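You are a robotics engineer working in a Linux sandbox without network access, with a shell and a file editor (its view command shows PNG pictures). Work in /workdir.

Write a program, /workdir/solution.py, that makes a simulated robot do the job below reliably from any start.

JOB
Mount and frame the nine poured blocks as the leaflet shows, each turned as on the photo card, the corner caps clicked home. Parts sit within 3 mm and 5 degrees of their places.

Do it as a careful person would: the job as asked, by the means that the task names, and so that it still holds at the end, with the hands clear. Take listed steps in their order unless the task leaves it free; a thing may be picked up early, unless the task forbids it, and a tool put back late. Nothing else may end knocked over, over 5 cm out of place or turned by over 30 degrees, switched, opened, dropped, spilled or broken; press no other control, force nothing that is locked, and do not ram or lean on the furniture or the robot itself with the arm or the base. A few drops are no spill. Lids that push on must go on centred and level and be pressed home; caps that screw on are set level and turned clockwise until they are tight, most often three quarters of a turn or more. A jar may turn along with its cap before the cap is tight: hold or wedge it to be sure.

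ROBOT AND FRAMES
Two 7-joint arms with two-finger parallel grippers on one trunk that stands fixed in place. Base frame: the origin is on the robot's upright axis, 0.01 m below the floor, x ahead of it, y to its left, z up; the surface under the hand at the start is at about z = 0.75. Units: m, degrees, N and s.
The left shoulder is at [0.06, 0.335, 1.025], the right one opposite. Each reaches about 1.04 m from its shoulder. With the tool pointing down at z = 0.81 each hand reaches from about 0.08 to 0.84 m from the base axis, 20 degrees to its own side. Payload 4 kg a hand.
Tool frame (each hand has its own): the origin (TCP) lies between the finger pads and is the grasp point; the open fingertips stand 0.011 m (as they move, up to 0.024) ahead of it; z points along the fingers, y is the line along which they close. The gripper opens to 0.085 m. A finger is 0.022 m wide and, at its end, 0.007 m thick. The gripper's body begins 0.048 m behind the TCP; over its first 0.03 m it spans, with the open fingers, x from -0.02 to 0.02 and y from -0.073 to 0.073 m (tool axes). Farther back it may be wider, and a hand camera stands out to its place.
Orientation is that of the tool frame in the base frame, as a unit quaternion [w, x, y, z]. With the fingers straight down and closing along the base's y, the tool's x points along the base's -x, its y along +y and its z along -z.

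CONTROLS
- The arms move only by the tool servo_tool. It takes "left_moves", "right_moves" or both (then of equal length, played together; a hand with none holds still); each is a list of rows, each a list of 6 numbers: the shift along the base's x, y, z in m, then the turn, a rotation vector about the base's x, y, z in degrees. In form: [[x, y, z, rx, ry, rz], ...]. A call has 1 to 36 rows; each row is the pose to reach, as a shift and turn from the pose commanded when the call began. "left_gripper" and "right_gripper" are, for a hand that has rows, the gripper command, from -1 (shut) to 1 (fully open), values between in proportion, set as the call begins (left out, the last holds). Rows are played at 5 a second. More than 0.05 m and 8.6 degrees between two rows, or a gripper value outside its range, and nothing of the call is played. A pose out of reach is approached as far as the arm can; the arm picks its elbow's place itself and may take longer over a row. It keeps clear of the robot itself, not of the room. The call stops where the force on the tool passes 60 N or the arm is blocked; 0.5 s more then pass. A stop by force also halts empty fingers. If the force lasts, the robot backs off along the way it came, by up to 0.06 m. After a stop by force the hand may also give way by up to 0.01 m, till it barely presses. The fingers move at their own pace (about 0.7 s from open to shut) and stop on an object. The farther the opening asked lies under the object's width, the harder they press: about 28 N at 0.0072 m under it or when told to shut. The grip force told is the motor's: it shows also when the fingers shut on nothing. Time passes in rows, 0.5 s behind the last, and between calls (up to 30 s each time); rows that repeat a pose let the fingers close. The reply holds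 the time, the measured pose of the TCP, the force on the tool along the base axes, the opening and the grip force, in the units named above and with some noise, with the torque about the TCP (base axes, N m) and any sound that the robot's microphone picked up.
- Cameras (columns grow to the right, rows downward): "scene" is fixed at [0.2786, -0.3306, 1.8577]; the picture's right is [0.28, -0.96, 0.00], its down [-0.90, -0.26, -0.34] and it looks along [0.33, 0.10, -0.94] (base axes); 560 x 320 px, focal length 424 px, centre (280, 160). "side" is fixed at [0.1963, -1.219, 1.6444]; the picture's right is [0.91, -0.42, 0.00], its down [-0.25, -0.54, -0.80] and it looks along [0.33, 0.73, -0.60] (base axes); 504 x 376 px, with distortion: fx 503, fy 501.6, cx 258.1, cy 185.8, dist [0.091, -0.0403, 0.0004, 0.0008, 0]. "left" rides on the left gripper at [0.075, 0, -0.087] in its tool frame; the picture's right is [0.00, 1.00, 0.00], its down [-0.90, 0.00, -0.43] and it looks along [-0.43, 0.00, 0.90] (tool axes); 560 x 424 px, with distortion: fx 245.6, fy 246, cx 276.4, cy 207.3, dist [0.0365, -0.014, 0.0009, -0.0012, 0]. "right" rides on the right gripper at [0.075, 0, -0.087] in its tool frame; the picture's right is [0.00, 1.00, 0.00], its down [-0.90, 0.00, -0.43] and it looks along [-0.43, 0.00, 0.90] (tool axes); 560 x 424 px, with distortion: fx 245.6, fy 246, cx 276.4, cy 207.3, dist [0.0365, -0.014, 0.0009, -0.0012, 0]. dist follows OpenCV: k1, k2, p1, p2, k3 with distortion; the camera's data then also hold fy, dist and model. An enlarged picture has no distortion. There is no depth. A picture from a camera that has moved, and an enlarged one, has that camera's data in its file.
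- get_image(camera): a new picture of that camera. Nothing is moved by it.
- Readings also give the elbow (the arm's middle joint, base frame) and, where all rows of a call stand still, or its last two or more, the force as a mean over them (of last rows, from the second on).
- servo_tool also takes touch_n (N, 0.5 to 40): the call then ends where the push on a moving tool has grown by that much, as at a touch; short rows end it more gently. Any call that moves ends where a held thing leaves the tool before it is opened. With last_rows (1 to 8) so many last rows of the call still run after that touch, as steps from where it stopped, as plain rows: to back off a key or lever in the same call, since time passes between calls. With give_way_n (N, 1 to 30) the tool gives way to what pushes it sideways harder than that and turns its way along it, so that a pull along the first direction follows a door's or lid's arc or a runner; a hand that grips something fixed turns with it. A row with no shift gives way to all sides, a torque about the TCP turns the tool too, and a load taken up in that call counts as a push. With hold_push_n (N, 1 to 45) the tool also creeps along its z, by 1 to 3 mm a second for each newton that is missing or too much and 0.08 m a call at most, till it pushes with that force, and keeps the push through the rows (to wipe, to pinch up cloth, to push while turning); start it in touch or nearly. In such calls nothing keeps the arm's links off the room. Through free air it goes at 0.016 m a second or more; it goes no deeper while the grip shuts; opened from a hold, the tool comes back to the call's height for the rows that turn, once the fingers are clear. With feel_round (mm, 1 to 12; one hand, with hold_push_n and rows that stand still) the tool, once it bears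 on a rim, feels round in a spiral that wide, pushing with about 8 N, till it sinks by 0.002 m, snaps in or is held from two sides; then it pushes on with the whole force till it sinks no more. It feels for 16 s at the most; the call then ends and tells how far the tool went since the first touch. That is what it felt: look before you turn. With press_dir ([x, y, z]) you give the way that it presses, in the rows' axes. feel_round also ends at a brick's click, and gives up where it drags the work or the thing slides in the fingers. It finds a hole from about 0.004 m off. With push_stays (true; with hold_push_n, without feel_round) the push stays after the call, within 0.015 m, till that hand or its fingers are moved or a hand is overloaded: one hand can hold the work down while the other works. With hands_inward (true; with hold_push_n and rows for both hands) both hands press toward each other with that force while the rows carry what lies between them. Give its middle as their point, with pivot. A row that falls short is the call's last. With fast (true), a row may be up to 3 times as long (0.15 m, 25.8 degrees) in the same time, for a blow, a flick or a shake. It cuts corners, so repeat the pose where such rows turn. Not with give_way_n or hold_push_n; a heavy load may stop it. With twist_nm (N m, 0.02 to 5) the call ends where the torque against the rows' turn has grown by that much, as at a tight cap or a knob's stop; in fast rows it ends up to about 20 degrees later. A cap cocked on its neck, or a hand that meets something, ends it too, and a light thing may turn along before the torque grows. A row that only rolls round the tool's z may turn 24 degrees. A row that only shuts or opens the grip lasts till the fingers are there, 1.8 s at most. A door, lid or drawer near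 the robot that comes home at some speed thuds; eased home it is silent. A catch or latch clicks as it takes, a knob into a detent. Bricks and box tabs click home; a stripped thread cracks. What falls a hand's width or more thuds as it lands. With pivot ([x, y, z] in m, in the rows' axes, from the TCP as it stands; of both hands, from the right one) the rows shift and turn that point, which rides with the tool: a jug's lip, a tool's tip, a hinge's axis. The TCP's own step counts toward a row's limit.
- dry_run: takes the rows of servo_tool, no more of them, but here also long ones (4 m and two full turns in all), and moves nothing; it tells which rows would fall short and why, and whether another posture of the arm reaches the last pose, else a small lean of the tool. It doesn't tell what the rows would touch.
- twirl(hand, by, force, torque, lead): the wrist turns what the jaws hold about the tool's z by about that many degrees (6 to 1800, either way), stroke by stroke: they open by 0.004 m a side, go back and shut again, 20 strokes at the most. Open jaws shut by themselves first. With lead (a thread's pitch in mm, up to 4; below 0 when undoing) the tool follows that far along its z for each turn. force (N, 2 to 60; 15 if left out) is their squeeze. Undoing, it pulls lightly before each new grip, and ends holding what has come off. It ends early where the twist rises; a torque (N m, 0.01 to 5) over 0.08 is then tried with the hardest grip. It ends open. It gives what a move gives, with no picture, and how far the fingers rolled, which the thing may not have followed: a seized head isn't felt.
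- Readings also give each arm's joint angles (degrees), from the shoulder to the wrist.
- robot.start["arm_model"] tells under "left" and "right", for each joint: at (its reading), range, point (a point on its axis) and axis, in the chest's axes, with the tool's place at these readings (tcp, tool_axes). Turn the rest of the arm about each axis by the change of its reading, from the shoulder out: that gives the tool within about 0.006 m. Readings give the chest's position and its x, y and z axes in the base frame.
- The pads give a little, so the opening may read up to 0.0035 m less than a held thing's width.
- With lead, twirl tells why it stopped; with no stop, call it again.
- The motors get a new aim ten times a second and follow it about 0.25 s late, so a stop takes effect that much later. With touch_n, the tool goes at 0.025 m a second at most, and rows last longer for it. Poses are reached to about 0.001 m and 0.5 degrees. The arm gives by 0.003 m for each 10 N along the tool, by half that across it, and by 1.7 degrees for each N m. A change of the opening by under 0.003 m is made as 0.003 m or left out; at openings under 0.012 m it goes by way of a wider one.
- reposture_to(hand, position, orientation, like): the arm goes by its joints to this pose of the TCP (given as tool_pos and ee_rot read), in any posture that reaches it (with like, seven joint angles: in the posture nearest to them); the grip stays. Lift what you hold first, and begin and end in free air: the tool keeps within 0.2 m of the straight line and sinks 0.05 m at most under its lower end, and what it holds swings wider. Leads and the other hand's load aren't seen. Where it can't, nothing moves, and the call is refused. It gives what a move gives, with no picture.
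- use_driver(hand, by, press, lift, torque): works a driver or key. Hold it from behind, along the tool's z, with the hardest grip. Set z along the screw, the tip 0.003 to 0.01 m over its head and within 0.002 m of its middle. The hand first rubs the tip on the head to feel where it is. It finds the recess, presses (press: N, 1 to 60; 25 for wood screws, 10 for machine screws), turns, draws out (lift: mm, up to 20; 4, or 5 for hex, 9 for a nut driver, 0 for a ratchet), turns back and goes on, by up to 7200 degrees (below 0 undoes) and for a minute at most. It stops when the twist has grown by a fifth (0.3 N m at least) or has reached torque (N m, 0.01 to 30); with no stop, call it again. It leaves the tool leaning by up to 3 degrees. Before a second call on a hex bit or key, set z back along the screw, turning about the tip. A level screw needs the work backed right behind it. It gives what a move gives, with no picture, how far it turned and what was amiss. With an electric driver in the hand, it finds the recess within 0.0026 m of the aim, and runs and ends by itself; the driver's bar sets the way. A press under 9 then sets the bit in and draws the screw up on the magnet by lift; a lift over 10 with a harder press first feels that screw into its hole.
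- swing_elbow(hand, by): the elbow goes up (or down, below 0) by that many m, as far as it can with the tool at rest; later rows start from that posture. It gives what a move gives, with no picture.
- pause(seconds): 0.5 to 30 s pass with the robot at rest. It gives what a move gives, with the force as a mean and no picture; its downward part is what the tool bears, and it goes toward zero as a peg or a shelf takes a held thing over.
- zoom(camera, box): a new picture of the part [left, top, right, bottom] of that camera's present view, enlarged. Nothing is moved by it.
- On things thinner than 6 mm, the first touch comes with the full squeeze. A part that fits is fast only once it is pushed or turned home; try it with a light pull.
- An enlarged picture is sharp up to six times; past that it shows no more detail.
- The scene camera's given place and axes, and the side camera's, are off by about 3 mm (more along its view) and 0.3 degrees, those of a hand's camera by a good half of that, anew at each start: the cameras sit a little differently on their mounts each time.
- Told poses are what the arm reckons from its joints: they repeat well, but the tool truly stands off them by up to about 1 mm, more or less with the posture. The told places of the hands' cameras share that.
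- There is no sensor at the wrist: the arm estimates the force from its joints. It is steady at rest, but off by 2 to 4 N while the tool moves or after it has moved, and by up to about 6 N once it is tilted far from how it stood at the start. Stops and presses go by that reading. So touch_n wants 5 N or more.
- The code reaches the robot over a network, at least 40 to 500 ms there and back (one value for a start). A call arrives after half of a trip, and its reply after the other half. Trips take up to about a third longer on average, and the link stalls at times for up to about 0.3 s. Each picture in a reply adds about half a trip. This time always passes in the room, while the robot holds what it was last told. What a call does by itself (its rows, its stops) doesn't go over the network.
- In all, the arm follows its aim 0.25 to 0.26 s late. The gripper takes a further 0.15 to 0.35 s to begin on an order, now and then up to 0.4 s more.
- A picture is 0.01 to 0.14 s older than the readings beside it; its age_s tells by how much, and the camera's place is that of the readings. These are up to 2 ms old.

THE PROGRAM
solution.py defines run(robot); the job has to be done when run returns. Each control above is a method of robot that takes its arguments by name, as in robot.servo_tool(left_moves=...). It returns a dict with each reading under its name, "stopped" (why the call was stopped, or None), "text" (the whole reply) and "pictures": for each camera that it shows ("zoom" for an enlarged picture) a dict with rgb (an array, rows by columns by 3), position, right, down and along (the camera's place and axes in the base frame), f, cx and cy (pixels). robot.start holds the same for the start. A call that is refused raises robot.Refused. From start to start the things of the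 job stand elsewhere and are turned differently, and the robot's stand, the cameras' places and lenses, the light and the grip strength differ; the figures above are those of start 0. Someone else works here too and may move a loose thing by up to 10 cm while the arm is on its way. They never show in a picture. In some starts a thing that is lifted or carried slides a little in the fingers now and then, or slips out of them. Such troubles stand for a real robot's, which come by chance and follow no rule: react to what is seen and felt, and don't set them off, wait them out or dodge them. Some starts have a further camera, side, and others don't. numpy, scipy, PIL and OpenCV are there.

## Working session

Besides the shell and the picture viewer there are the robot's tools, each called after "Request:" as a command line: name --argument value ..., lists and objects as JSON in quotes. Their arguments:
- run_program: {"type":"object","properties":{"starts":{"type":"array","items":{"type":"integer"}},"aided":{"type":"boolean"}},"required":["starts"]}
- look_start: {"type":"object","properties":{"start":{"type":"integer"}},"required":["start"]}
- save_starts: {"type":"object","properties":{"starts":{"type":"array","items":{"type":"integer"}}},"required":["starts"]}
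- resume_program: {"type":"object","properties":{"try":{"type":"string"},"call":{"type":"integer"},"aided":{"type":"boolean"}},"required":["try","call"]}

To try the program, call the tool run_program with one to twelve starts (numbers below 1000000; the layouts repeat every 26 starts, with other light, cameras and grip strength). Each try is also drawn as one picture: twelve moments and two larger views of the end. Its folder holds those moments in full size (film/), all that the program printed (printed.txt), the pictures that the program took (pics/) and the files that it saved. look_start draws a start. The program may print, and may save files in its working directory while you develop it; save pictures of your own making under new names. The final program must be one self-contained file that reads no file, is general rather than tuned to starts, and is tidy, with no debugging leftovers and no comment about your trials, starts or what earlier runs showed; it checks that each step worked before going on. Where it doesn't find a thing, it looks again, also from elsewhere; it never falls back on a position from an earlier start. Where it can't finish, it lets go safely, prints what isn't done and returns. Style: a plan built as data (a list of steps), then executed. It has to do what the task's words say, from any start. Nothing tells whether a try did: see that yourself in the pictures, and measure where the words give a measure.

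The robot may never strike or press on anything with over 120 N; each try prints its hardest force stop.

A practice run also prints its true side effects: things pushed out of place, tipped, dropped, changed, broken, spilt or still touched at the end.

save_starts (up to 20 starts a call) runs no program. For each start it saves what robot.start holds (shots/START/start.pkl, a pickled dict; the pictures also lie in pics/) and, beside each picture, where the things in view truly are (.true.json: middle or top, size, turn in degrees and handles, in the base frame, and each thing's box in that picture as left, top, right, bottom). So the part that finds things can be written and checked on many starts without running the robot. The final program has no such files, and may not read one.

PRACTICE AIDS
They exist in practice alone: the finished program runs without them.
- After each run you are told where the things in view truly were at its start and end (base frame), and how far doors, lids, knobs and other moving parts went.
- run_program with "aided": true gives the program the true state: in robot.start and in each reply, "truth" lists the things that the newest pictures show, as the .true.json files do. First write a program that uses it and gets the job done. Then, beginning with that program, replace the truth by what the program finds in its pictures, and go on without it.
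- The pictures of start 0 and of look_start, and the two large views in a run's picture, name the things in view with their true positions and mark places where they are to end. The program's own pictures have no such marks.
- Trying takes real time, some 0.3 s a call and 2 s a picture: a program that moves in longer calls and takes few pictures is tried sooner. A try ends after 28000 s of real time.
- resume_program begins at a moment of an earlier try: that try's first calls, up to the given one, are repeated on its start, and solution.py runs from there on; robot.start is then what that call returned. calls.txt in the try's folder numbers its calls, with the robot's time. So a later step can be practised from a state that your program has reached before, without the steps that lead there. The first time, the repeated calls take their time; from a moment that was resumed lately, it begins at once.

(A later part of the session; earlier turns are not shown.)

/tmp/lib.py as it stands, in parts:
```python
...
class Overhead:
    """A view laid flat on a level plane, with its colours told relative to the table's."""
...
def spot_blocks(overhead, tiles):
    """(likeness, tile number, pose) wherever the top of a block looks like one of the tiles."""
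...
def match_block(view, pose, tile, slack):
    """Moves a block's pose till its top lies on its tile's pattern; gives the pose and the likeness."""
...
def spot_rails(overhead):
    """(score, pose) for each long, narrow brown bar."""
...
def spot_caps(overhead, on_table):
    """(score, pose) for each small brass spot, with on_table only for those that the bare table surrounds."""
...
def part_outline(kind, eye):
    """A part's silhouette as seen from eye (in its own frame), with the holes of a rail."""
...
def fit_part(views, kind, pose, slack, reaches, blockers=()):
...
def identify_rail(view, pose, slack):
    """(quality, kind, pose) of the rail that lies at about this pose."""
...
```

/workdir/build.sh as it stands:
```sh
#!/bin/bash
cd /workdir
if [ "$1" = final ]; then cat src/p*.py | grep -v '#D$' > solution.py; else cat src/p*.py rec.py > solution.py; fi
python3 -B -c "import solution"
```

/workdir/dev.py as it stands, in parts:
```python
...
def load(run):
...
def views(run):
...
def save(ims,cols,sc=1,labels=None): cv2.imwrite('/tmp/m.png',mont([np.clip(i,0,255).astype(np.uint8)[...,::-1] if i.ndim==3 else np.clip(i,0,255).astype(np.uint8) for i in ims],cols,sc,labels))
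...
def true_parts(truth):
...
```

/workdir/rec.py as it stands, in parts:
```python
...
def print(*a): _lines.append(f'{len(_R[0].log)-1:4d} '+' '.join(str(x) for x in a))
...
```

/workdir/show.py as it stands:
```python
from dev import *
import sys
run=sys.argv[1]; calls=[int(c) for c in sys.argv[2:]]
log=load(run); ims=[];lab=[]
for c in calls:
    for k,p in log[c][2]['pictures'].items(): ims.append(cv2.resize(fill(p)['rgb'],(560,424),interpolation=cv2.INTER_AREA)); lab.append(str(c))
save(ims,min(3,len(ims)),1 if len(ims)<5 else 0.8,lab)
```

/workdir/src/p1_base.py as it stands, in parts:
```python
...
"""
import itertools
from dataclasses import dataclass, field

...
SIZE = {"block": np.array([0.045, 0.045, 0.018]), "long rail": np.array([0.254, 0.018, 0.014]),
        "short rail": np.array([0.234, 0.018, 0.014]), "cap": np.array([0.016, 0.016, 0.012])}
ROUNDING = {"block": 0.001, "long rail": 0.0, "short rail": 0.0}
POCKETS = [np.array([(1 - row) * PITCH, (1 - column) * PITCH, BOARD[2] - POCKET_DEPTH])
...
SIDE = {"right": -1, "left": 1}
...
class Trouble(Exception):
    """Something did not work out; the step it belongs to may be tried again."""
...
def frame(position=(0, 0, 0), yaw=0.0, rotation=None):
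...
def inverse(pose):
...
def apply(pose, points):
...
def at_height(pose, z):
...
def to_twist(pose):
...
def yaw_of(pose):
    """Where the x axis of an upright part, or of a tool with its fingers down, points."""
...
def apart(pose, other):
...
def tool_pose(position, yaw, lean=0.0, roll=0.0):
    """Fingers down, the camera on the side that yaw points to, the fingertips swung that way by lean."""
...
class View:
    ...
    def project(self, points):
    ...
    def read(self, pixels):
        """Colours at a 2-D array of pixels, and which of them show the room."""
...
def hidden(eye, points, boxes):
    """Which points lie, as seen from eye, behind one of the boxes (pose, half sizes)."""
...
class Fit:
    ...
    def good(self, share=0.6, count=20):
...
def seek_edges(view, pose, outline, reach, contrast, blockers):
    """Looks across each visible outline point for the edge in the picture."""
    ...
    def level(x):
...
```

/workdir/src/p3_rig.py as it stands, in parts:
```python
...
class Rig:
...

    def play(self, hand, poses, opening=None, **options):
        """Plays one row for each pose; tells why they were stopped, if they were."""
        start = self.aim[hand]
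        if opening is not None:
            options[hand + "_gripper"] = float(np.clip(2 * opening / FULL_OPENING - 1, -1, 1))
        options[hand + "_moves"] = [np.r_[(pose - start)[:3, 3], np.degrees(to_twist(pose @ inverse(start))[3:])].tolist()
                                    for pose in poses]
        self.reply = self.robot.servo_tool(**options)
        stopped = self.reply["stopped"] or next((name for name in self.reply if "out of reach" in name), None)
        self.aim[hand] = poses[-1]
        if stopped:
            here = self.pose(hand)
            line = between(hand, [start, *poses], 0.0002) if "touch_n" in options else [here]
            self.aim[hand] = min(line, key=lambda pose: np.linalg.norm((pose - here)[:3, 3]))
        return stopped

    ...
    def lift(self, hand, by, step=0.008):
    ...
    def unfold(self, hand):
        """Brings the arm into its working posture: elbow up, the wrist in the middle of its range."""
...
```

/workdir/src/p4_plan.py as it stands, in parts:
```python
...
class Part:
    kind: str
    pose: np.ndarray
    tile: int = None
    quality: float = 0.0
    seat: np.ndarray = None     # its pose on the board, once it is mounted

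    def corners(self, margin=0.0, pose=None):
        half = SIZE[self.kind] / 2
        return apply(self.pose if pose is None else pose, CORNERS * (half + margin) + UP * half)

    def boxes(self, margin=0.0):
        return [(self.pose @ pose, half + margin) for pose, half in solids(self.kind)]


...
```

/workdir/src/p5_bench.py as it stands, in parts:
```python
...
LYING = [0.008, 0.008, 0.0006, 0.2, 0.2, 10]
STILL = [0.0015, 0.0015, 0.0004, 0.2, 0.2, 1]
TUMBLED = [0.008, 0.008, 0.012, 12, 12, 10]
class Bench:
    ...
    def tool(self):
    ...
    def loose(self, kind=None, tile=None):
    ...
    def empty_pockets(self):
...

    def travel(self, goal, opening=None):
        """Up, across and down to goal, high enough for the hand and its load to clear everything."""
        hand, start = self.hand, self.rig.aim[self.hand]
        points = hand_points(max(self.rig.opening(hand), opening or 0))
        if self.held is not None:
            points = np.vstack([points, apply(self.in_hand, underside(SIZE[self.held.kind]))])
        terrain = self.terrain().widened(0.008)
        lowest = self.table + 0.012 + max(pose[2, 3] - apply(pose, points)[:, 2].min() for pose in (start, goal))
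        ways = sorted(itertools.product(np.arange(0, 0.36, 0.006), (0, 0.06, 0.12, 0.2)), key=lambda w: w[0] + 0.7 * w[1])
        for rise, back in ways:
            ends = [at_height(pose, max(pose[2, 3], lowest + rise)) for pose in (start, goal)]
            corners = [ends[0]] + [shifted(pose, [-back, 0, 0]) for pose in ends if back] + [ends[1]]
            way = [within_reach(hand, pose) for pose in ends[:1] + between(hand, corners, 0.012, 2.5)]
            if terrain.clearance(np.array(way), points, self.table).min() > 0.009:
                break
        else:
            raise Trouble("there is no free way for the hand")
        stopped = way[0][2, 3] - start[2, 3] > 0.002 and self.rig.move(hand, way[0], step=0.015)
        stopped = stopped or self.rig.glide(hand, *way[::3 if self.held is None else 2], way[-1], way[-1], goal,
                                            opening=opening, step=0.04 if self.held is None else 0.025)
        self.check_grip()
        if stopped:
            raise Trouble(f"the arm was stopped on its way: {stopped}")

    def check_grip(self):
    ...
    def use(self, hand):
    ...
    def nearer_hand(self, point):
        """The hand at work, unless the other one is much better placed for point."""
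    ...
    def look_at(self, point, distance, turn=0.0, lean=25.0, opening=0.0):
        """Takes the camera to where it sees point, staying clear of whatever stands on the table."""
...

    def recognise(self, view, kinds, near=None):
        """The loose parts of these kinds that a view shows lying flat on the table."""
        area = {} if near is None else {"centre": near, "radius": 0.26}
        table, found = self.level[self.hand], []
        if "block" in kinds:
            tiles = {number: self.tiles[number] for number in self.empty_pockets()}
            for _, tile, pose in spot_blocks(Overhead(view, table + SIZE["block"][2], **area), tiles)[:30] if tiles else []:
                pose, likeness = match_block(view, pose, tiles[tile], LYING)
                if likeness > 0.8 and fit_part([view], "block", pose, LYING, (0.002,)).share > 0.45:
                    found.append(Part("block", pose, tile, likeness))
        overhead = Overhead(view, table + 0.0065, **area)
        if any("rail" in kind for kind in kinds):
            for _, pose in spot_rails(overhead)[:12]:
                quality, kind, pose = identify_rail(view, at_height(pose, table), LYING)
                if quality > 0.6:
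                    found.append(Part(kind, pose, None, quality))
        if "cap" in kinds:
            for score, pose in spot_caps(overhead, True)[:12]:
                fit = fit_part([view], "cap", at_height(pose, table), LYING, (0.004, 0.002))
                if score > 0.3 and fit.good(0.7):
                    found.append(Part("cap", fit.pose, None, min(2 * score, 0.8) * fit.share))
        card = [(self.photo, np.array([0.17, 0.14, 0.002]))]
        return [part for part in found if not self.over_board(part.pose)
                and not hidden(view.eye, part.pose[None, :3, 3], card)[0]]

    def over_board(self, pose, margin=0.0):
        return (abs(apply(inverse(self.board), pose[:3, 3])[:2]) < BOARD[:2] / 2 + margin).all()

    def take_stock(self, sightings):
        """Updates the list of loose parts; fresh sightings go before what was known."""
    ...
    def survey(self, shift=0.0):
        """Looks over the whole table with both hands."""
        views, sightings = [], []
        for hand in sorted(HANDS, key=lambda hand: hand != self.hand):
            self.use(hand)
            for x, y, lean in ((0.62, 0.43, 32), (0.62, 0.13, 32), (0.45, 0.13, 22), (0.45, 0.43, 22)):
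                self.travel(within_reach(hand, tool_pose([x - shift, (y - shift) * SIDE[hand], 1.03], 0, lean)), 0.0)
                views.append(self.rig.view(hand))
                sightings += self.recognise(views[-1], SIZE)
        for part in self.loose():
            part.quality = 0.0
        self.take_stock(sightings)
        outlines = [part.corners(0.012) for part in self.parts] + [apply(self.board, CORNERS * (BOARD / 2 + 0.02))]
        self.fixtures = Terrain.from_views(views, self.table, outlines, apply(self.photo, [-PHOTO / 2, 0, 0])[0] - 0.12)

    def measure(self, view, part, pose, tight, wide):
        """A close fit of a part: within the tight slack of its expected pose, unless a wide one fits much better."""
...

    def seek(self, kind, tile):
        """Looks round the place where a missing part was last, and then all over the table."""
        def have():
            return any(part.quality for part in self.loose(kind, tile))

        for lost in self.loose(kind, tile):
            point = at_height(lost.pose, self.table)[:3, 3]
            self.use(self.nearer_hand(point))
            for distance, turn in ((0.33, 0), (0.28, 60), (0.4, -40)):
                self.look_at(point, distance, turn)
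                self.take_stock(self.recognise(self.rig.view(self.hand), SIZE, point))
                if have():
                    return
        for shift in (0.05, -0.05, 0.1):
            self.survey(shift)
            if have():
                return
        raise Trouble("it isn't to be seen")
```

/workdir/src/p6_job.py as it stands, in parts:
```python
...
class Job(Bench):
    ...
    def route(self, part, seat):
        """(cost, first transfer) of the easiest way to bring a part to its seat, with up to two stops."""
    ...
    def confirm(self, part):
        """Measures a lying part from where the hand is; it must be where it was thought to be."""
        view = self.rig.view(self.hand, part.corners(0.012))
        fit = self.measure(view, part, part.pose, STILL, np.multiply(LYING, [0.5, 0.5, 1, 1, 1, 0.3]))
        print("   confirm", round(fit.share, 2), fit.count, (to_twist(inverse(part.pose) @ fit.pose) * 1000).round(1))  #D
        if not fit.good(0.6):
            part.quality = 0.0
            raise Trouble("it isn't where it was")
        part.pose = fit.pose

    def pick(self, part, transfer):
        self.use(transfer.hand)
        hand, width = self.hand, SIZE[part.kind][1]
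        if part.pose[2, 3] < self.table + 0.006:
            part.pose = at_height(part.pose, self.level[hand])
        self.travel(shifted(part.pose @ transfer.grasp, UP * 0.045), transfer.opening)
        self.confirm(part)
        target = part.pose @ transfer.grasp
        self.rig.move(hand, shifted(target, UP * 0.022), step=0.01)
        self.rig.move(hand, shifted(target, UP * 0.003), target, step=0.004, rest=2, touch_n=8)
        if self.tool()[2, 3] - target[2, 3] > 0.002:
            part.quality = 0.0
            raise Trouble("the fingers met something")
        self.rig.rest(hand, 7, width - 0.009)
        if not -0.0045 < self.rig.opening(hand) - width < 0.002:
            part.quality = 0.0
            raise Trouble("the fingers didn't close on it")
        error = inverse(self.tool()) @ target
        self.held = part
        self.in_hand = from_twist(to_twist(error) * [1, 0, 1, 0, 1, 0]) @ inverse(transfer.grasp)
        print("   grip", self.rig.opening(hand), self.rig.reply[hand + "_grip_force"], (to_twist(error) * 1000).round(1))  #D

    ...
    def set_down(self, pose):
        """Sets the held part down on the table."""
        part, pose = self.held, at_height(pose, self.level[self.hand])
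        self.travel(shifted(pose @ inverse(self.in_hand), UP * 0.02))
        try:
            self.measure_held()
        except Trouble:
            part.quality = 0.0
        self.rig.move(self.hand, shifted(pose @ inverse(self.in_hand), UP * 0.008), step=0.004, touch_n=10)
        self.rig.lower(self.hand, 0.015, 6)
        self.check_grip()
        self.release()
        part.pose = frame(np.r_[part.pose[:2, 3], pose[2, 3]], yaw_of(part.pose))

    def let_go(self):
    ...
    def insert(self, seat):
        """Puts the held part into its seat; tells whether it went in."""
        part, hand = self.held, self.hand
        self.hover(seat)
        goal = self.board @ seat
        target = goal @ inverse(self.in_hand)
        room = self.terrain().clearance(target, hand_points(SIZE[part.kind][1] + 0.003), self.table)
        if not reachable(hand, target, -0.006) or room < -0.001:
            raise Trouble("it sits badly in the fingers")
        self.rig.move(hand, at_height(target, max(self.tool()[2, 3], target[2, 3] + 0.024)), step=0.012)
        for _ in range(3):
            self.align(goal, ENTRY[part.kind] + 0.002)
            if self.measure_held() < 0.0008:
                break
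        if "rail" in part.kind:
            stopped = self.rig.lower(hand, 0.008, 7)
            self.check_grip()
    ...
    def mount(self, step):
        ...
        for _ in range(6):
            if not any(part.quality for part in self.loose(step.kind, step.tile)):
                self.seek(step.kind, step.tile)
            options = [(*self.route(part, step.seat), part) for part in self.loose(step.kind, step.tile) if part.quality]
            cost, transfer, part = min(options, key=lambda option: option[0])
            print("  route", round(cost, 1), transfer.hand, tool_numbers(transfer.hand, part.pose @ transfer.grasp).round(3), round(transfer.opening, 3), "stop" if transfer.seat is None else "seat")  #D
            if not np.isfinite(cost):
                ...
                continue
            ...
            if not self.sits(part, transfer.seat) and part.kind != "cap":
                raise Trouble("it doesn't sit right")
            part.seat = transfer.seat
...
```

```bash
cd /workdir && python3 - <<'E'
from dev import *
log=load('runs/009_start9')
for c in range(62,73):
    n,a,o=log[c]
    print(c,n,o.get('time_s'),o.get('right_tool_pos'),o.get('right_width'),o.get('right_grip_force'),[(x['centre'],x['yaw'],x['tilt']) for x in o.get('truth',[]) if x['name'][:4] in('purp',)], o['stopped'])
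print(log[69][2]['text'][-500:])
for c,(n,a,o) in enumerate(log):
    if 'right_moves' in a and c>72 and c<192: print(c,o['right_tool_pos'],o['right_joint angles'])
E
```

```text
62 servo_tool 180.5 [0.4251, -0.317, 0.7629] 0.0611 0.0 [([0.425, -0.317, 0.746], 170.0, 0)] None
63 servo_tool 183.2 [0.4252, -0.3169, 0.7629] 0.0448 23.1 [([0.425, -0.317, 0.746], 170.0, 0)] None
64 servo_tool 184.7 [0.4247, -0.3171, 0.8125] 0.0448 23.5 [([0.425, -0.317, 0.795], 170.0, 0)] None
65 servo_tool 190.8 [0.7111, -0.1123, 0.8057] 0.0448 23.6 [([0.711, -0.112, 0.789], -92.0, 0)] None
66 get_image None None None None [([0.711, -0.112, 0.789], -92.0, 0)] None
67 zoom None None None None [([0.711, -0.112, 0.789], -92.0, 0)] None
68 zoom None None None None [([0.711, -0.112, 0.789], -92.0, 0)] None
69 servo_tool 192.9 [0.7124, -0.0827, 0.8048] 0.0339 0.0 [([0.712, -0.101, 0.76], -90.0, 9)] stopped in row 3 (right hand): the held thing left the tool; the commanded pose is now the measured one
70 servo_tool 195.2 [0.7135, -0.0812, 0.7909] 0.0355 0.4 [([0.712, -0.101, 0.76], -92.0, 10)] stopped in row 8 (right hand): the force on the tool changed by as much as was asked; the commanded pose now lies on the row's line, as far along as the tool got
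71 servo_tool 196.9 [0.7134, -0.0818, 0.7903] 0.0419 0.1 [([0.712, -0.101, 0.76], -92.0, 9)] None
72 servo_tool 199.6 [0.7135, -0.082, 0.8402] 0.0416 0.0 [([0.712, -0.101, 0.76], -92.0, 9)] None
.694, 0.002]
right_wrist_force: [-1.2, -0.5, 1.0]
right_moment: [0.08, -0.31, 0.05]
right_width: 0.0339
right_grip_force: 0.0
right_joint angles: [20.8, 68.0, 1.4, 34.5, -1.7, 77.4, 68.0]
right_elbow: [0.427, -0.1959, 1.1819]
right joints allow a turn about the tool's z of: [250.0, -110.0]
chest position: [0.0001, -0.0001, 1.0248]
chest axes: [[1.0, 0.0, 0.0], [0.0, 1.0, 0.0], [0.0, 0.0, 1.0]]
stopped in row 3 (right hand): the held thing left the tool; the commanded pose is now the measured one
73 [0.623, -0.1154, 0.9493] [30.1, 29.0, 14.2, 93.0, -13.3, 34.1, 11.2]
75 [0.7005, -0.1671, 0.9007] [-3.1, 51.8, -14.3, 59.2, -14.4, 64.2, 81.5]
77 [0.6084, -0.0452, 1.0182] [58.9, 36.5, 40.0, 72.3, -5.1, 60.2, -45.5]
79 [0.5704, -0.3794, 1.03] [13.1, 9.9, 25.2, 108.9, -18.9, 31.6, 23.8]
81 [0.5697, -0.0801, 1.0299] [57.4, 20.5, 29.9, 95.8, 9.7, 38.8, -37.5]
83 [0.4005, -0.0799, 1.0298] [71.6, 6.6, 26.7, 107.6, 16.1, 52.1, -53.9]
85 [0.4416, -0.3879, 1.03] [54.1, -7.5, 60.8, 117.6, 5.5, 44.4, 4.6]
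87 [0.3295, -0.56, 1.0595] [23.2, 15.9, 81.9, 98.6, -16.1, 79.6, 41.3]
105 [0.6698, -0.4799, 1.0303] [15.5, 31.9, 55.4, 87.8, -53.7, 53.0, 55.3]
107 [0.6699, -0.1798, 1.03] [57.8, 36.8, 67.4, 87.9, -43.2, 47.3, 16.7]
109 [0.5006, -0.1803, 1.0301] [86.1, 24.4, 85.7, 105.6, -28.5, 52.1, 8.2]
111 [0.5, -0.4796, 1.0299] [30.4, 16.3, 70.6, 105.5, -35.4, 55.2, 54.2]
113 [0.52, -0.3297, 1.0302] [76.9, 7.7, 86.4, 117.7, -22.4, 31.7, 23.3]
115 [0.52, -0.03, 1.0296] [94.3, 37.4, 81.9, 97.4, -33.4, 47.6, -8.3]
117 [0.3508, -0.0299, 1.0304] [123.8, 32.8, 98.5, 107.3, -25.8, 58.9, -19.7]
119 [0.4461, -0.3275, 1.0298] [118.1, 7.2, 128.1, 117.9, -13.0, 45.4, 16.6]
121 [0.3296, -0.5602, 1.0597] [103.7, -7.1, 143.4, 98.0, 4.5, 76.3, 18.7]
145 [0.5697, -0.3797, 1.0296] [129.3, -12.5, 133.2, 109.3, 10.7, 30.6, -0.4]
147 [0.5703, -0.08, 1.03] [175.4, -27.5, 124.2, 95.9, 56.5, 55.5, -72.1]
149 [0.4004, -0.0804, 1.03] [162.3, -17.3, 101.1, 108.8, 41.5, 62.1, -77.5]
151 [0.4411, -0.3881, 1.0296] [95.0, -40.6, 65.1, 117.9, 52.3, 67.3, -45.4]
153 [0.6692, -0.4804, 1.0301] [117.7, -53.6, 89.8, 87.7, 68.7, 63.3, -29.4]
155 [0.67, -0.1799, 1.0302] [155.7, -45.2, 102.1, 87.5, 72.4, 66.6, -62.8]
157 [0.4998, -0.18, 1.0302] [143.2, -34.9, 87.2, 105.3, 56.5, 70.4, -70.0]
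159 [0.4997, -0.4799, 1.0298] [99.9, -53.3, 70.6, 105.3, 61.7, 77.4, -34.5]
161 [0.3302, -0.5596, 1.0604] [83.0, -48.5, 68.1, 98.2, 44.7, 100.4, -33.9]
179 [0.5199, -0.3296, 1.0299] [110.8, -38.4, 74.9, 117.7, 66.2, 58.6, -60.4]
181 [0.5204, -0.03, 1.0297] [175.4, -42.5, 95.9, 97.3, 75.4, 80.1, -91.5]
183 [0.3501, -0.0304, 1.0302] [175.5, -27.2, 92.3, 107.1, 51.4, 75.6, -97.6]
185 [0.4458, -0.3275, 1.0298] [115.1, -49.9, 59.7, 118.0, 61.6, 83.1, -66.2]
187 [0.6226, -0.116, 0.949] [157.2, -61.5, 89.3, 93.9, 81.0, 73.0, -53.1]
189 [0.7002, -0.1664, 0.9005] [156.6, -81.6, 77.2, 61.0, 72.1, 86.3, 40.4]
191 [0.6192, -0.0602, 1.0047] [175.3, -58.9, 89.7, 78.8, 84.1, 92.4, -81.4]
```

```bash
cd /workdir && python3 - <<'E'
p='src/p3_rig.py'; s=open(p).read()
s=s.replace('''    def play(self, hand, poses''','''    def wound_up(self, hand):
        """Whether the arm has drifted far from its working posture."""
        angles = self.reply[hand + "_joint angles"]
        return abs(angles[2]) > 60 or abs(angles[4]) > 100 or angles[5] < 0 or max(map(abs, angles)) > 170

    def play(self, hand, poses''')
open(p,'w').write(s)

p='src/p5_bench.py'; s=open(p).read()
s=s.replace('''    def travel(self, goal, opening=None):
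        """Up,''','''    def travel(self, goal, opening=None):
        """Takes the hand to goal; an empty one first puts its arm's posture right if that has drifted."""
        if self.held is None and self.rig.wound_up(self.hand):
            with contextlib.suppress(Trouble):
                self.cross(tool_pose([0.46, 0.38 * SIDE[self.hand], 1.05], 0))
            if self.tool()[2, 3] < 1.0:
                self.rig.lift(self.hand, 0.12, 0.03)
            self.rig.unfold(self.hand)
        self.cross(goal, opening)

    def cross(self, goal, opening=None):
        """Up,''')
a=s.index('    def recognise('); b=s.index('    def over_board(')
s=s[:a]+'''    def recognise(self, view, kinds, near=None, rise=None):
        """The loose parts of these kinds that a view shows: flat on the table, or else askew about rise above it."""
        area = {} if near is None else {"centre": near, "radius": 0.26 if rise is None or "block" not in kinds else 0.12}
        floor, slack, found = self.level[self.hand] + (rise or 0), LYING if rise is None else TUMBLED, []
        if "block" in kinds:
            tiles = {number: self.tiles[number] for number in self.empty_pockets()}
            for _, tile, pose in spot_blocks(Overhead(view, floor + SIZE["block"][2], **area), tiles)[:30] if tiles else []:
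                pose, likeness = match_block(view, pose, tiles[tile], slack)
                fit = fit_part([view], "block", pose, slack, (0.002, 0.001)) if likeness > 0.8 else Fit(pose)
                if fit.share > 0.5:
                    found.append(Part("block", fit.pose, tile, likeness * fit.share))
        overhead = Overhead(view, floor + 0.0065, **area)
        if any("rail" in kind for kind in kinds):
            for _, pose in spot_rails(overhead)[:12]:
                quality, kind, pose = identify_rail(view, at_height(pose, floor), slack)
                if quality > 0.6:
                    found.append(Part(kind, pose, None, quality))
        if "cap" in kinds:
            for score, pose in spot_caps(overhead, rise is None)[:12]:
                fit = fit_part([view], "cap", at_height(pose, floor), slack, (0.004, 0.002))
                if score > 0.3 and fit.good(0.7):
                    found.append(Part("cap", fit.pose, None, min(2 * score, 0.8) * fit.share))
        card = [(self.photo, np.array([0.17, 0.14, 0.002]))]
        mounted = [part for part in self.parts if part.seat is not None]
        return [dataclasses.replace(part, flat=rise is None) for part in found
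                if (rise is not None or not self.over_board(part.pose))
                and not any(other.kind == part.kind and apart(other.pose, part.pose) < 0.008 for other in mounted)
                and not hidden(view.eye, part.pose[None, :3, 3], card)[0]]

'''+s[b:]
a=s.index('    def seek(')
s=s[:a]+'''    def missing(self, kind, tile):
        """How many parts of a kind are neither mounted nor known to lie somewhere."""
        return COUNT[kind] - sum(bool(part.quality) for part in self.parts if (part.kind, part.tile) == (kind, tile))

    def seek(self, lost):
        """Looks round the place where a part was last."""
        point, missing = at_height(lost.pose, self.table)[:3, 3], self.missing(lost.kind, lost.tile)
        self.use(self.nearer_hand(point))
        for distance, turn in ((0.3, 0), (0.26, 60), (0.26, -60), (0.4, 0)):
            self.look_at(point, distance, turn)
            view = self.rig.view(self.hand)
            self.take_stock(self.recognise(view, SIZE, point))
            if self.missing(lost.kind, lost.tile) >= missing:
                self.take_stock([part for rise in (0.004, 0.016, 0.03) for part in self.recognise(view, [lost.kind], point, rise)
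                                 if (part.kind, part.tile) == (lost.kind, lost.tile)
                                 and all(apart(part.pose, other.pose) > 0.01 for other in self.loose() if other.quality)])
            if self.missing(lost.kind, lost.tile) < missing:
                return
        self.parts = [part for part in self.parts if part is not lost]

    def find(self, kind, tile):
        """The loose parts of a kind, after looking for whatever has gone astray."""
        for lost in self.loose():
            if lost in self.parts and not lost.quality:
                self.seek(lost)
        for shift in (0.05, -0.05, 0.1):
            if not self.loose(kind, tile):
                self.survey(shift)
        if not self.loose(kind, tile):
            raise Trouble("it isn't to be seen")
        return self.loose(kind, tile)


'''
s=s.replace('''        for part in self.loose():
            part.quality = 0.0
        self.take_stock(sightings)''','''        self.take_stock(sightings)''')
open(p,'w').write(s)

p='src/p1_base.py'; s=open(p).read()
s=s.replace("import itertools\n","import contextlib\nimport dataclasses\nimport itertools\n")
s=s.replace("ROUNDING = ",'COUNT = {"block": 1, "long rail": 2, "short rail": 2, "cap": 4}    # of parts that are alike\nROUNDING = ')
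open(p,'w').write(s)
p='src/p4_plan.py'; s=open(p).read()
s=s.replace("    quality: float = 0.0\n","    quality: float = 0.0        # how well it was seen; zero if it has gone astray\n    flat: bool = True           # whether it lies flat on the table\n")
open(p,'w').write(s)
p='src/p6_job.py'; s=open(p).read()
s=s.replace('''            if not any(part.quality for part in self.loose(step.kind, step.tile)):
                self.seek(step.kind, step.tile)
            options = [(*self.route(part, step.seat), part) for part in self.loose(step.kind, step.tile) if part.quality]
            cost, transfer, part = min(options, key=lambda option: option[0])
''','''            options = [(*self.route(part, step.seat), part) for part in self.find(step.kind, step.tile)]
            cost, transfer, part = min(options, key=lambda option: option[0] + 20 * option[2].flat)
''')
s=s.replace("        if part.pose[2, 3] < self.table + 0.006:\n","        if part.flat:\n")
s=s.replace("fit = self.measure(view, part, part.pose, STILL, np.multiply(LYING, [0.5, 0.5, 1, 1, 1, 0.3]))","""slack = np.multiply(LYING if part.flat else TUMBLED, [0.5, 0.5, 0.5, 0.7, 0.7, 0.3])
        fit = self.measure(view, part, part.pose, STILL if part.flat else slack, slack)""")
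s=s.replace('''        part.pose = frame(np.r_[part.pose[:2, 3], pose[2, 3]], yaw_of(part.pose))
''','''        part.pose, part.flat = frame(np.r_[part.pose[:2, 3], pose[2, 3]], yaw_of(part.pose)), True
''')
s=s.replace('''target[2, 3] + 0.024)), step=0.012)
''','''target[2, 3] + 0.024)), step=0.012)
        self.check_grip()
''')
s=s.replace('''                raise Trouble("it doesn't sit right")''','''                part.quality = 0.0
                raise Trouble("it doesn't sit right")''')
open(p,'w').write(s)
E
./build.sh
```

```text
(no output)
```

Request:
run_program --starts '[9,7]' --aided true

```text
start 9: the program ran to its end; ended at 1326 s after 600 calls; force stops 0; side effects: none; picture: runs/010_start9/film.png
truly, at the start (base frame, m): backing board middle [0.659, -0.142, 0.755], turned -92.0 degrees; purple poured block middle [0.425, -0.317, 0.746], turned 170.0 degrees; pink poured block middle [0.665, -0.38, 0.746], turned -140.0 degrees; red poured block middle [0.584, -0.307, 0.746], turned -70.0 degrees; blue poured block middle [0.685, -0.615, 0.746], turned 122.0 degrees; white poured block middle [0.57, -0.583, 0.746], turned 39.0 degrees; orange poured block middle [0.506, -0.404, 0.746], turned 123.0 degrees; teal poured block middle [0.664, -0.303, 0.746], turned -155.0 degrees; green poured block middle [0.69, -0.506, 0.746], turned -46.0 degrees; yellow poured block middle [0.781, -0.363, 0.746], turned -2.0 degrees; long frame rail middle [0.659, 0.0, 0.744], turned -3.0 degrees; short frame rail middle [0.638, 0.047, 0.744], turned -7.0 degrees; long frame rail middle [0.66, 0.116, 0.744], turned -1.0 degrees; short frame rail middle [0.613, 0.202, 0.744], turned -176.0 degrees; corner cap middle [0.908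, 0.243, 0.743], turned -85.0 degrees; corner cap middle [0.68, 0.339, 0.743], turned -32.0 degrees
truly, at the end (base frame, m): backing board middle [0.659, -0.142, 0.755], turned -92.0 degrees; purple poured block middle [0.713, -0.082, 0.757], turned -92.0 degrees; pink poured block middle [0.71, -0.144, 0.757], turned -92.0 degrees; red poured block middle [0.708, -0.206, 0.757], turned -92.0 degrees; blue poured block middle [0.651, -0.08, 0.757], turned -92.0 degrees; white poured block middle [0.649, -0.142, 0.757], turned -92.0 degrees; orange poured block middle [0.646, -0.204, 0.757], turned -92.0 degrees; teal poured block middle [0.588, -0.077, 0.757], turned -92.0 degrees; green poured block middle [0.586, -0.14, 0.757], turned -93.0 degrees; yellow poured block middle [0.584, -0.202, 0.757], turned -92.0 degrees; long frame rail middle [0.659, 0.0, 0.744], turned -3.0 degrees; short frame rail middle [0.638, 0.047, 0.744], turned -7.0 degrees; long frame rail middle [0.574, -0.3, 0.744], turned -180.0 degrees; short frame rail middle [0.613, 0.202, 0.744], turned -176.0 degrees; corner cap middle [0.908, 0.243, 0.743], turned -85.0 degrees; corner cap middle [0.68, 0.339, 0.743], turned -32.0 degrees
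 262 left rail: the board can't be made out
 299 left rail: the board can't be made out
 335 left rail: the board can't be made out
 373 left rail: the board can't be made out
 409 left rail: the board can't be made out
 445 left rail: the board can't be made out
 483 left rail: the board can't be made out
 519 left rail: the board can't be made out
 555 left rail: the board can't be made out
 593 left rail: the board can't be made out
 600 Not done: left rail; right rail; top rail; bottom rail; top left cap; top right cap; bottom left cap; bottom right cap; put the board back

start 7: the program ran to its end; ended at 2071 s after 800 calls; force stops 0; side effects: art side0 is still touched; picture: runs/010_start7/film.png
truly, at the start (base frame, m): backing board middle [0.65, -0.134, 0.75], turned -83.0 degrees; purple poured block middle [0.648, -0.438, 0.741], turned 13.0 degrees; pink poured block middle [0.761, -0.421, 0.741], turned -117.0 degrees; red poured block middle [0.695, -0.539, 0.741], turned 83.0 degrees; blue poured block middle [0.781, -0.341, 0.741], turned 176.0 degrees; white poured block middle [0.536, -0.579, 0.741], turned -19.0 degrees; orange poured block middle [0.434, -0.422, 0.741], turned -28.0 degrees; teal poured block middle [0.578, -0.417, 0.741], turned -100.0 degrees; green poured block middle [0.792, -0.498, 0.741], turned 109.0 degrees; yellow poured block middle [0.654, -0.354, 0.741], turned -138.0 degrees; long frame rail middle [0.629, 0.046, 0.739], turned 2.0 degrees; short frame rail middle [0.597, 0.156, 0.739], turned -177.0 degrees; long frame rail middle [0.593, 0.1, 0.739], turned 7.0 degrees; short frame rail middle [0.475, 0.199, 0.739], turned -4.0 degrees; corner cap middle [0.693, 0.353, 0.738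], turned -69.0 degrees; corner cap middle [0.753, 0.215, 0.738], turned 151.0 degrees
truly, at the end (base frame, m): backing board middle [0.557, -0.12, 0.75], turned -84.0 degrees; purple poured block middle [0.601, -0.054, 0.752], turned -84.0 degrees; pink poured block middle [0.608, -0.115, 0.752], turned -84.0 degrees; red poured block middle [0.614, -0.177, 0.752], turned -84.0 degrees; blue poured block middle [0.539, -0.06, 0.752], turned -84.0 degrees; white poured block middle [0.546, -0.121, 0.752], turned -84.0 degrees; orange poured block middle [0.552, -0.184, 0.752], turned -84.0 degrees; teal poured block middle [0.478, -0.066, 0.752], turned -84.0 degrees; green poured block middle [0.483, -0.127, 0.752], turned -84.0 degrees; yellow poured block middle [0.491, -0.19, 0.752], turned -84.0 degrees; long frame rail middle [0.526, -0.232, 0.791], turned -174.0 degrees; short frame rail middle [0.597, 0.156, 0.739], turned -177.0 degrees; long frame rail middle [0.534, -0.014, 0.754], turned 6.0 degrees; short frame rail middle [0.475, 0.199, 0.739], turned -4.0 degrees; corner cap middle [0.753, 0.215, 0.738], turned 151.0 degrees; corner cap middle [0.708, 0.21, 0.738], turned 150.0 degrees
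made out
 634 left rail: the board can't be made out
 709 right rail: the board can't be made out
 747 right rail: the board can't be made out
 785 right rail: the board can't be made out
 800 CRASH:    ~~~~~~~~~~^^^^^^
  File "solution.py", line 1463, in hover
    if self.sight_board(apply(inverse(self.board), focus)):
       ~~~~~~~~~~~~~~~~^^^^^^^^^^^^^^^^^^^^^^^^^^^^^^^^^^^
  File "solution.py", line 1445, in sight_board
    views = [self.rig.view(self.hand), self.rig.view(self.hand, apply(self.board, near + CORNERS * [0.035, 0.035, 0.01]))]
             ~~~~~~~~~~~~~^^^^^^^^^^^
  File "solution.py", line 801, in view
    picture = self.robot.get_image(camera=hand)["pictures"][hand]
              ~~~~~~~~~~~~~~~~~~~~^^^^^^^^^^^^^
  File "solution.py", line 1708, in f
    if len(s.log)>_LIMIT: raise KeyboardInterrupt
                          ^^^^^^^^^^^^^^^^^^^^^^^
KeyboardInterrupt
```

```bash
cd /workdir; grep -v align runs/010_start9/log.txt | awk '$1<265' | cut -c1-150 | tail -48; echo; grep -v align runs/010_start7/log.txt | grep -E "^ *[0-9]+ [a-z]|!!" | cut -c1-170 | head -40;  awk '$1>640 && $1<680' runs/010_start7/log.txt | cut -c1-170
```

```text
 158       measure [(0.89, 127, [1.5, 0.4, -0.4, 0.2, 0.1, -7.1]), (0.91, 129, [1.5, 0.5, -0.1, -1.1, 0.7, -7.2])]
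 158    confirm 0.89 127 [ 1.5  0.4 -0.4  0.2  0.1 -7.1]
 161    grip 0.0448 23.8 [ 0.   0.2  0.4 -2.1  3.2 -0.7]
 165    board 0.92 219 [-0.2  0.9 -0.   0.   0.  -0.4]
 166       measure [(0.34, 30, [-0.3, 1.1, -0.8, 2.5, 1.1, 3.1]), (1.0, 94, [-0.3, 0.7, -5.8, -7.2, 3.7, -0.8])]
 166    held 1.0 94 [-0.3  0.7 -5.8 -7.2  3.7 -0.8]
 169    held 0.96 91 [-0.2 -0.4  0.2  3.5  0.9  0.6]
 170    down -0.7 False [-3.1 -0.4  4.4]
 173    sits 0.95 104 [ 0.1  0.2 -0.6  1.   0.4  3.8]
 173 bottom left block 377.6
 173   route 0.1 right [  0.665  -0.302   0.76  -65.94    0.082  -0.145] 0.061 seat
 175    confirm 0.95 135 [-0.5 -1.2 -0.3  1.4  0.2  7.1]
 178    grip 0.0451 18.8 [-0.   0.3  0.  -0.1  2.9 -3.9]
 182    board 0.96 209 [ 0.4 -0.3  0.2 -0.1  0.  -1.2]
 183    held 0.97 85 [ 0.5  0.   0.2 -1.9  0.5  1. ]
 190    held 1.0 89 [-0.5  0.3  0.1  2.2 -1.4  2.5]
 191    down -0.9 True [-0.1 -1.2  0.2]
 194    sits 0.94 103 [-0.3  0.5 -0.6  0.8 -0.8 -0.3]
 194 bottom middle block 415.6
 194   route 0.6 right [  0.69   -0.503   0.761 -46.639   4.973  -0.035] 0.061 seat
 196    confirm 0.94 133 [-1.9 -0.8 -0.3  0.7 -0.6 11.1]
 199    grip 0.0448 18.9 [ 0.1  0.2  0.1  1.9 -1.7 -1.4]
 203    board 0.81 142 [-0.  -0.4 -0.  -0.   0.1  1.4]
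 204    held 1.0 90 [ 0.1 -0.2  0.5  0.8  0.2  3. ]
 211    held 0.99 89 [-0.1  0.2  0.5  1.5  0.6 -3.7]
 212    down -0.4 True [-1.8  1.5  0.4]
 215       measure [(0.89, 98, [0.7, -0.3, -0.3, -0.2, 1.3, -8.1]), (0.89, 99, [0.3, -0.5, -0.4, -6.1, 34.4, -7.1])]
 215    sits 0.89 98 [ 0.7 -0.3 -0.3 -0.2  1.3 -8.1]
 215 bottom right block 452.6
 215   route 1.8 right [ 0.78  -0.361  0.762 -1.585 10.048 -0.018] 0.061 seat
 217    confirm 0.96 137 [-1.2  0.9  0.1 -0.6  0.7 -9.9]
 220    grip 0.0448 19.3 [-0.   0.1  0.3  1.6  1.7  1.6]
 224    board 0.91 153 [-0.1 -0.1  0.1 -0.1  0.1 -0.3]
 225    held 0.98 90 [ 0.1 -0.2  0.2  0.3 -0.4  1.4]
 228    held 1.0 92 [-0.   0.   0.4  1.2 -0.7 -1.5]
 229    down -0.6 False [-2.4  0.   7.1]
 232    sits 0.96 106 [ 0.9 -0.1 -0.4 -0.2  0.9 -2.2]
 232 left rail 484.1
 232   route 1.3 left [ 0.68   0.118  0.761 -1.261 10.042  0.008] 0.034 seat
 237       measure [(0.77, 216, [-0.5, -1.0, 0.1, 0.9, 1.3, 4.2]), (0.76, 213, [-0.6, -1.7, 0.2, -0.1, 0.7, -6.8])]
 237    confirm 0.77 216 [-0.5 -1.   0.1  0.9  1.3  4.2]
 240    grip 0.0179 17.1 [ 0.4 -0.6 -0.2  3.7 -0.3 -1.9]
 244    board 0.75 18 [ 0.3  0.7 -0.1  0.  -0.   0.2]
 251    board 0.91 20 [ 0.1  0.1 -0.1  0.  -0.  -0.8]
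 258    board 0.73 16 [ 0.   0.   0.  -0.   0.  -0.1]
 262 left rail: the board can't be made out
 264       measure [(0.74, 145, [0.4, 0.2, 0.2, -0.4, -4.8, -1.2]), (0.82, 157, [-0.2, 0.1, 1.9, -3.1, -2.9, -1.0])]
 264    held 0.74 145 [ 0.4  0.2  0.2 -0.4 -4.8 -1.2]

   0 unfold the arms 0.0
   3 find the board, the card and the parts 20.3
  27 calibrate the left camera 102.6
  46 calibrate the left camera: the board isn't where it was
  46 calibrate the left camera 155.6
  61 calibrate the right camera 192.9
  77 bring the board within reach 241.2
  77 top left block 241.2
  83    !! {'stopped': 'stopped in row 3 (right hand): the held thing left the tool; the commanded pose is now the measured one'}
  83 top left block: it slipped out of the fingers
  85 top left block 264.2
 104 top middle block 307.1
 121 top right block 345.7
 128    !! {'stopped': 'stopped in row 16 (right hand): the held thing left the tool; the commanded pose is now the measured one'}
 128 top right block: it slipped out of the fingers
 130 top right block 373.7
 139    !! {'stopped': 'stopped in row 1 (right hand): the held thing left the tool; the commanded pose is now the measured one'}
 139 top right block: it slipped out of the fingers
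 141 top right block 400.7
 161 middle left block 448.3
 168    !! {'stopped': 'stopped in row 13 (right hand): the held thing left the tool; the commanded pose is now the measured one'}
 168 middle left block: it slipped out of the fingers
 168 middle left block 468.3
 188 middle middle block 516.9
 200 middle middle block: it met something on the way down
 208 middle middle block 567.8
 226 middle right block 606.0
 243 bottom left block 641.2
 250    !! {'stopped': 'stopped in row 19 (right hand): the held thing left the tool; the commanded pose is now the measured one'}
 250 bottom left block: it slipped out of the fingers
 250 bottom left block 661.1
 272 bottom middle block 715.6
 294 bottom right block 765.1
 311 left rail 804.0
 344 left rail: the board can't be made out
 350 left rail 912.1
 380 left rail: the board can't be made out
 386 left rail 1006.2
 416 left rail: the board can't be made out
 422 left rail 1096.9
 642       measure [(0.8, 223, [0.1, 0.5, 0.1, 0.6, 0.9, 4.1]), (0.81, 227, [0.1, 0.5, 0.0, 0.2, 0.8, 4.2])]
 642    confirm 0.8 223 [0.1 0.5 0.1 0.6 0.9 4.1]
 645    grip 0.0182 25.1 [-0.5 -0.4  0.3  2.6 -2.9 -3.8]
 649    board 0.72 28 [ 0.3 -0.2  0.  -0.   0.   0.5]
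 657    board 0.7 26 [ 0.4 -0.   0.  -0.  -0.   1.1]
 665    board 0.73 30 [ 0.3 -0.5  0.1 -0.   0.   1.2]
 666       measure [(0.67, 151, [-0.2, -0.2, -0.0, 0.2, 3.3, 3.8]), (0.65, 147, [-0.1, -0.2, 1.2, 7.5, 22.8, 4.4])]
 666    held 0.67 151 [-0.2 -0.2 -0.   0.2  3.3  3.8]
 668       align [ 0.19 -0.4 ] 0.69
 669       align [ 0.19 -0.4 ] 0.69
 670       align [ 0.19 -0.4 ] 0.69
 671       align [-0.31  0.2 ] 0.5
 672       measure [(0.69, 155, [0.6, 0.0, 0.1, 0.1, -2.2, -1.7]), (0.73, 163, [0.4, 0.0, 3.2, 0.7, 22.5, -1.6])]
 672    held 0.69 155 [ 0.6  0.   0.1  0.1 -2.2 -1.7]
 674       measure [(0.68, 155, [-0.4, -0.2, 0.0, 0.6, -2.7, -0.2]), (0.69, 157, [-0.5, -0.2, 0.2, 4.1, -5.8, -0.5])]
 674    held 0.68 155 [-0.4 -0.2  0.   0.6 -2.7 -0.2]
 675    down 0.0 True [ 1.  -0.6  1.9]
 678    sits 0.94 261 [-0.1 -0.   0.2 -0.1 -2.5 -3.4]
 678 right rail 1734.5
 678   route 1.1 right [ 0.35   0.028  0.758 90.21  -0.     0.   ] 0.034 seat
```

```bash
cd /workdir && nproc; python3 show.py runs/010_start7 642 664 665 666 672 674 678 199 198; ls -l --time-style=full-iso runs/010_start*/log.txt runs/010_start*/film.png
```

```text
2
-rw-r--r-- 1 agent agent 1605470 1970-01-01 00:00:00.000000000 +0000 runs/010_start7/film.png
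-rw-r--r-- 1 agent agent   19205 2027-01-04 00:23:46.609588311 +0000 runs/010_start7/log.txt
-rw-r--r-- 1 agent agent 1333865 1970-01-01 00:00:00.000000000 +0000 runs/010_start9/film.png
-rw-r--r-- 1 agent agent   12321 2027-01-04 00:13:11.908989245 +0000 runs/010_start9/log.txt
```

View /tmp/m.png

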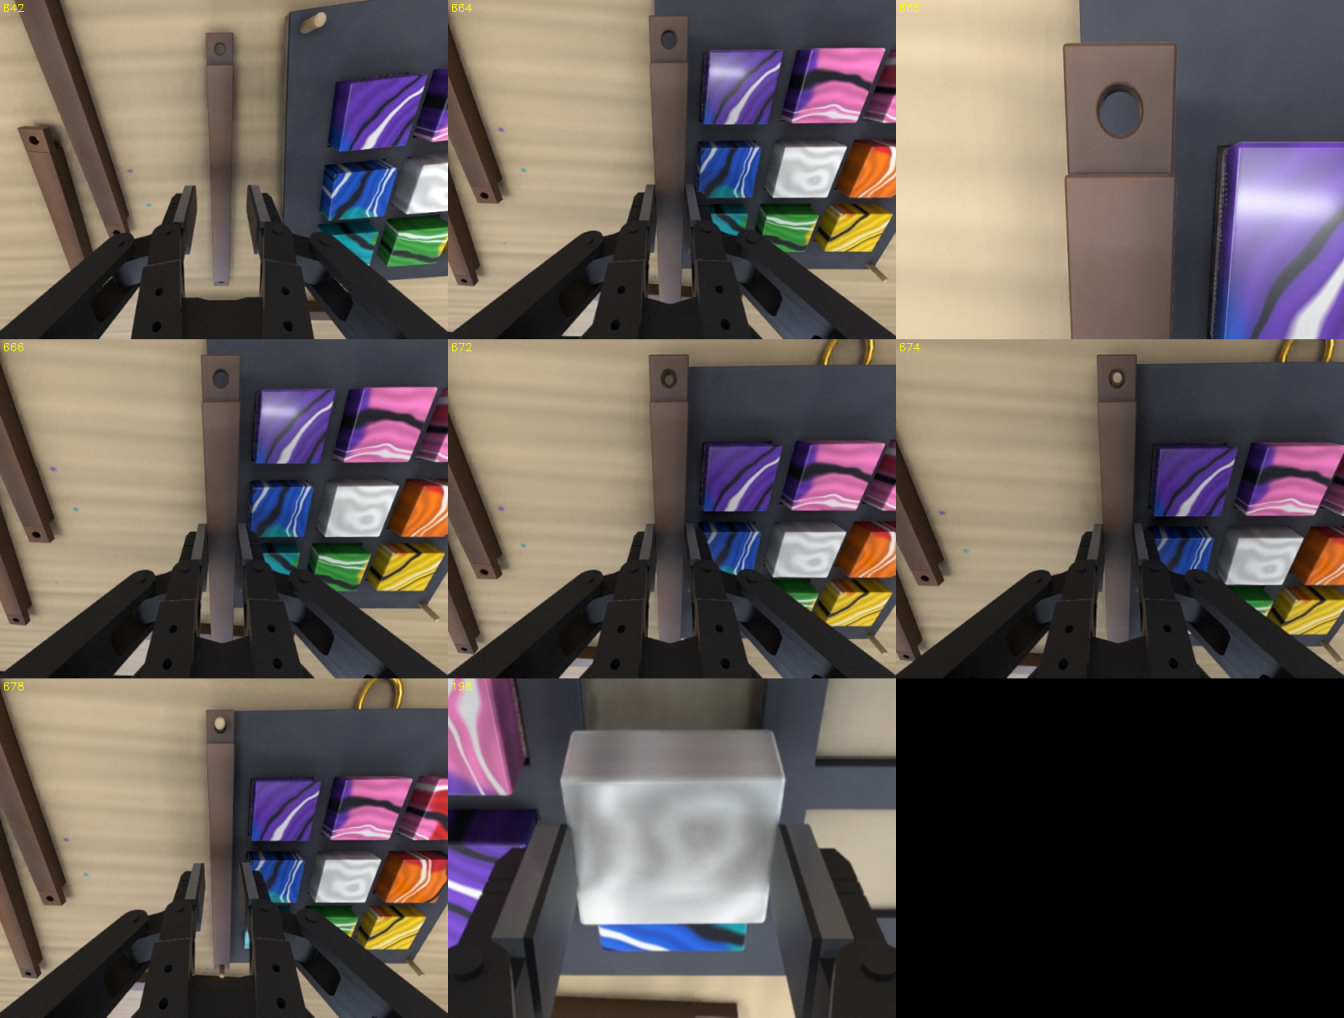

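```bash
cd /workdir && grep -E "!!" runs/010_start*/log.txt | cut -c1-120; grep -h " held" runs/010_start7/log.txt | awk '{gsub(/[\[\]]/," "); if ($7<-2||$7>2) print}'; cat >> dev.py <<'E'
def overlay(v,pose,outline,contrast=any_change,blockers=(),sc=2,reach=.001):
    im=cv2.resize(v.rgb,None,fx=sc,fy=sc,interpolation=cv2.INTER_CUBIC)
    r=seek_edges(v,pose,outline(apply(inverse(pose),v.eye)),reach,contrast,blockers)
    if r is None: return im
    _,pts,pix,nor,w,s=r; P=v.project(apply(pose,pts)); e=((P-pix)*nor).sum(1)
    for p,ee,ww,ss in zip((P+.5)*sc-.5,e,w,s):
        col=(0,0,255) if ww<=.15 else (0,255,0) if abs(ee)<2.5*max(.45,.00012*ss) else (255,0,0)
        cv2.circle(im,tuple(int(round(x*16)) for x in p),20,col,-1,cv2.LINE_AA,4)
    return im
E
cat > t3.py <<'E'
from dev import *
V={v.call:v for v in views('runs/010_start7')}
ims=[]
for c in (642,666,672,665,678):
    v=V[c]; p=min([p for p in true_parts(v.truth) if p.kind=='long rail'],key=lambda p:apart(p.pose,v.tool))
    for r in (0,.0005,.001):
        lib.ROUNDING['long rail']=r
        f=fit_part([v],p.kind,p.pose,[.004,.004,.004,1,1,3],(0.004,.002,.001,.0008))
        print(c,r,round(f.share,2),f.count,(to_twist(inverse(p.pose)@f.pose)*1000).round(1))
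        if r==0: im=overlay(v,f.pose,lambda e:part_outline(p.kind,e),sc=2.3); ims.append(im[:960,470:830])
save(ims,5)
E
python3 t3.py
```

```text
runs/010_start7/log.txt:  83    !! {'stopped': 'stopped in row 3 (right hand): the held thing left the tool; the command
runs/010_start7/log.txt: 128    !! {'stopped': 'stopped in row 16 (right hand): the held thing left the tool; the comman
runs/010_start7/log.txt: 139    !! {'stopped': 'stopped in row 1 (right hand): the held thing left the tool; the command
runs/010_start7/log.txt: 168    !! {'stopped': 'stopped in row 13 (right hand): the held thing left the tool; the comman
runs/010_start7/log.txt: 250    !! {'stopped': 'stopped in row 19 (right hand): the held thing left the tool; the comman
  83    !! {'stopped': 'stopped in row 3 (right hand): the held thing left the tool; the commanded pose is now the measured one'}
 128    !! {'stopped': 'stopped in row 16 (right hand): the held thing left the tool; the commanded pose is now the measured one'}
 168    !! {'stopped': 'stopped in row 13 (right hand): the held thing left the tool; the commanded pose is now the measured one'}
 198    held 0.69 57   -0.    4.4   2.7 -59.3   8.9   9.  
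 204    held 0.77 61     0.5   -4.3   -6.2 -421.     4.5    2.2 
 250    !! {'stopped': 'stopped in row 19 (right hand): the held thing left the tool; the commanded pose is now the measured one'}
 711    held 0.7 143   -0.3  -0.5   4.6  -4.4 -58.5  -0.6 
 749    held 0.7 179   -0.2  -0.8  -7.2  15.7 105.7   0.2 
642 0 0.78 230 [ -1.4  -1.2   4.4  16.1 -41.1   1.9]
642 0.0005 0.77 226 [ -1.7  -1.3   5.1  13.  -47.3   3.2]
642 0.001 0.81 235 [ -1.7  -1.3   5.4  13.9 -48.5   2.1]
666 0 0.62 139 [-1.8 -0.9 -0.4  9.3  8.   2.9]
666 0.0005 0.63 141 [-1.8 -0.9  0.   9.9  6.6  2.9]
666 0.001 0.63 141 [-1.8 -0.9  0.4 10.4  5.1  2.7]
672 0 0.68 151 [-1.  -1.2  0.5  1.1  2.5  0.8]
672 0.0005 0.68 152 [-1.  -1.2  1.   0.9  1.   0.8]
672 0.001 0.7 156 [-1.1 -1.2  1.5  0.9  0.3  0.8]
665 0 0.67 43 [-1.5 -1.  -2.   0.9  3.   3.1]
665 0.0005 0.7 45 [-1.5 -1.  -1.6  0.9  2.4  3.2]
665 0.001 0.69 44 [-1.5 -1.  -1.2  0.9  1.9  3.3]
678 0 0.96 265 [ -1.4  -1.6   1.   -4.8 -15.9   1.4]
678 0.0005 0.95 264 [ -1.4  -1.6   1.4  -4.6 -17.2   1.3]
678 0.001 0.95 264 [ -1.5  -1.6   1.8  -4.5 -18.6   1.3]
```

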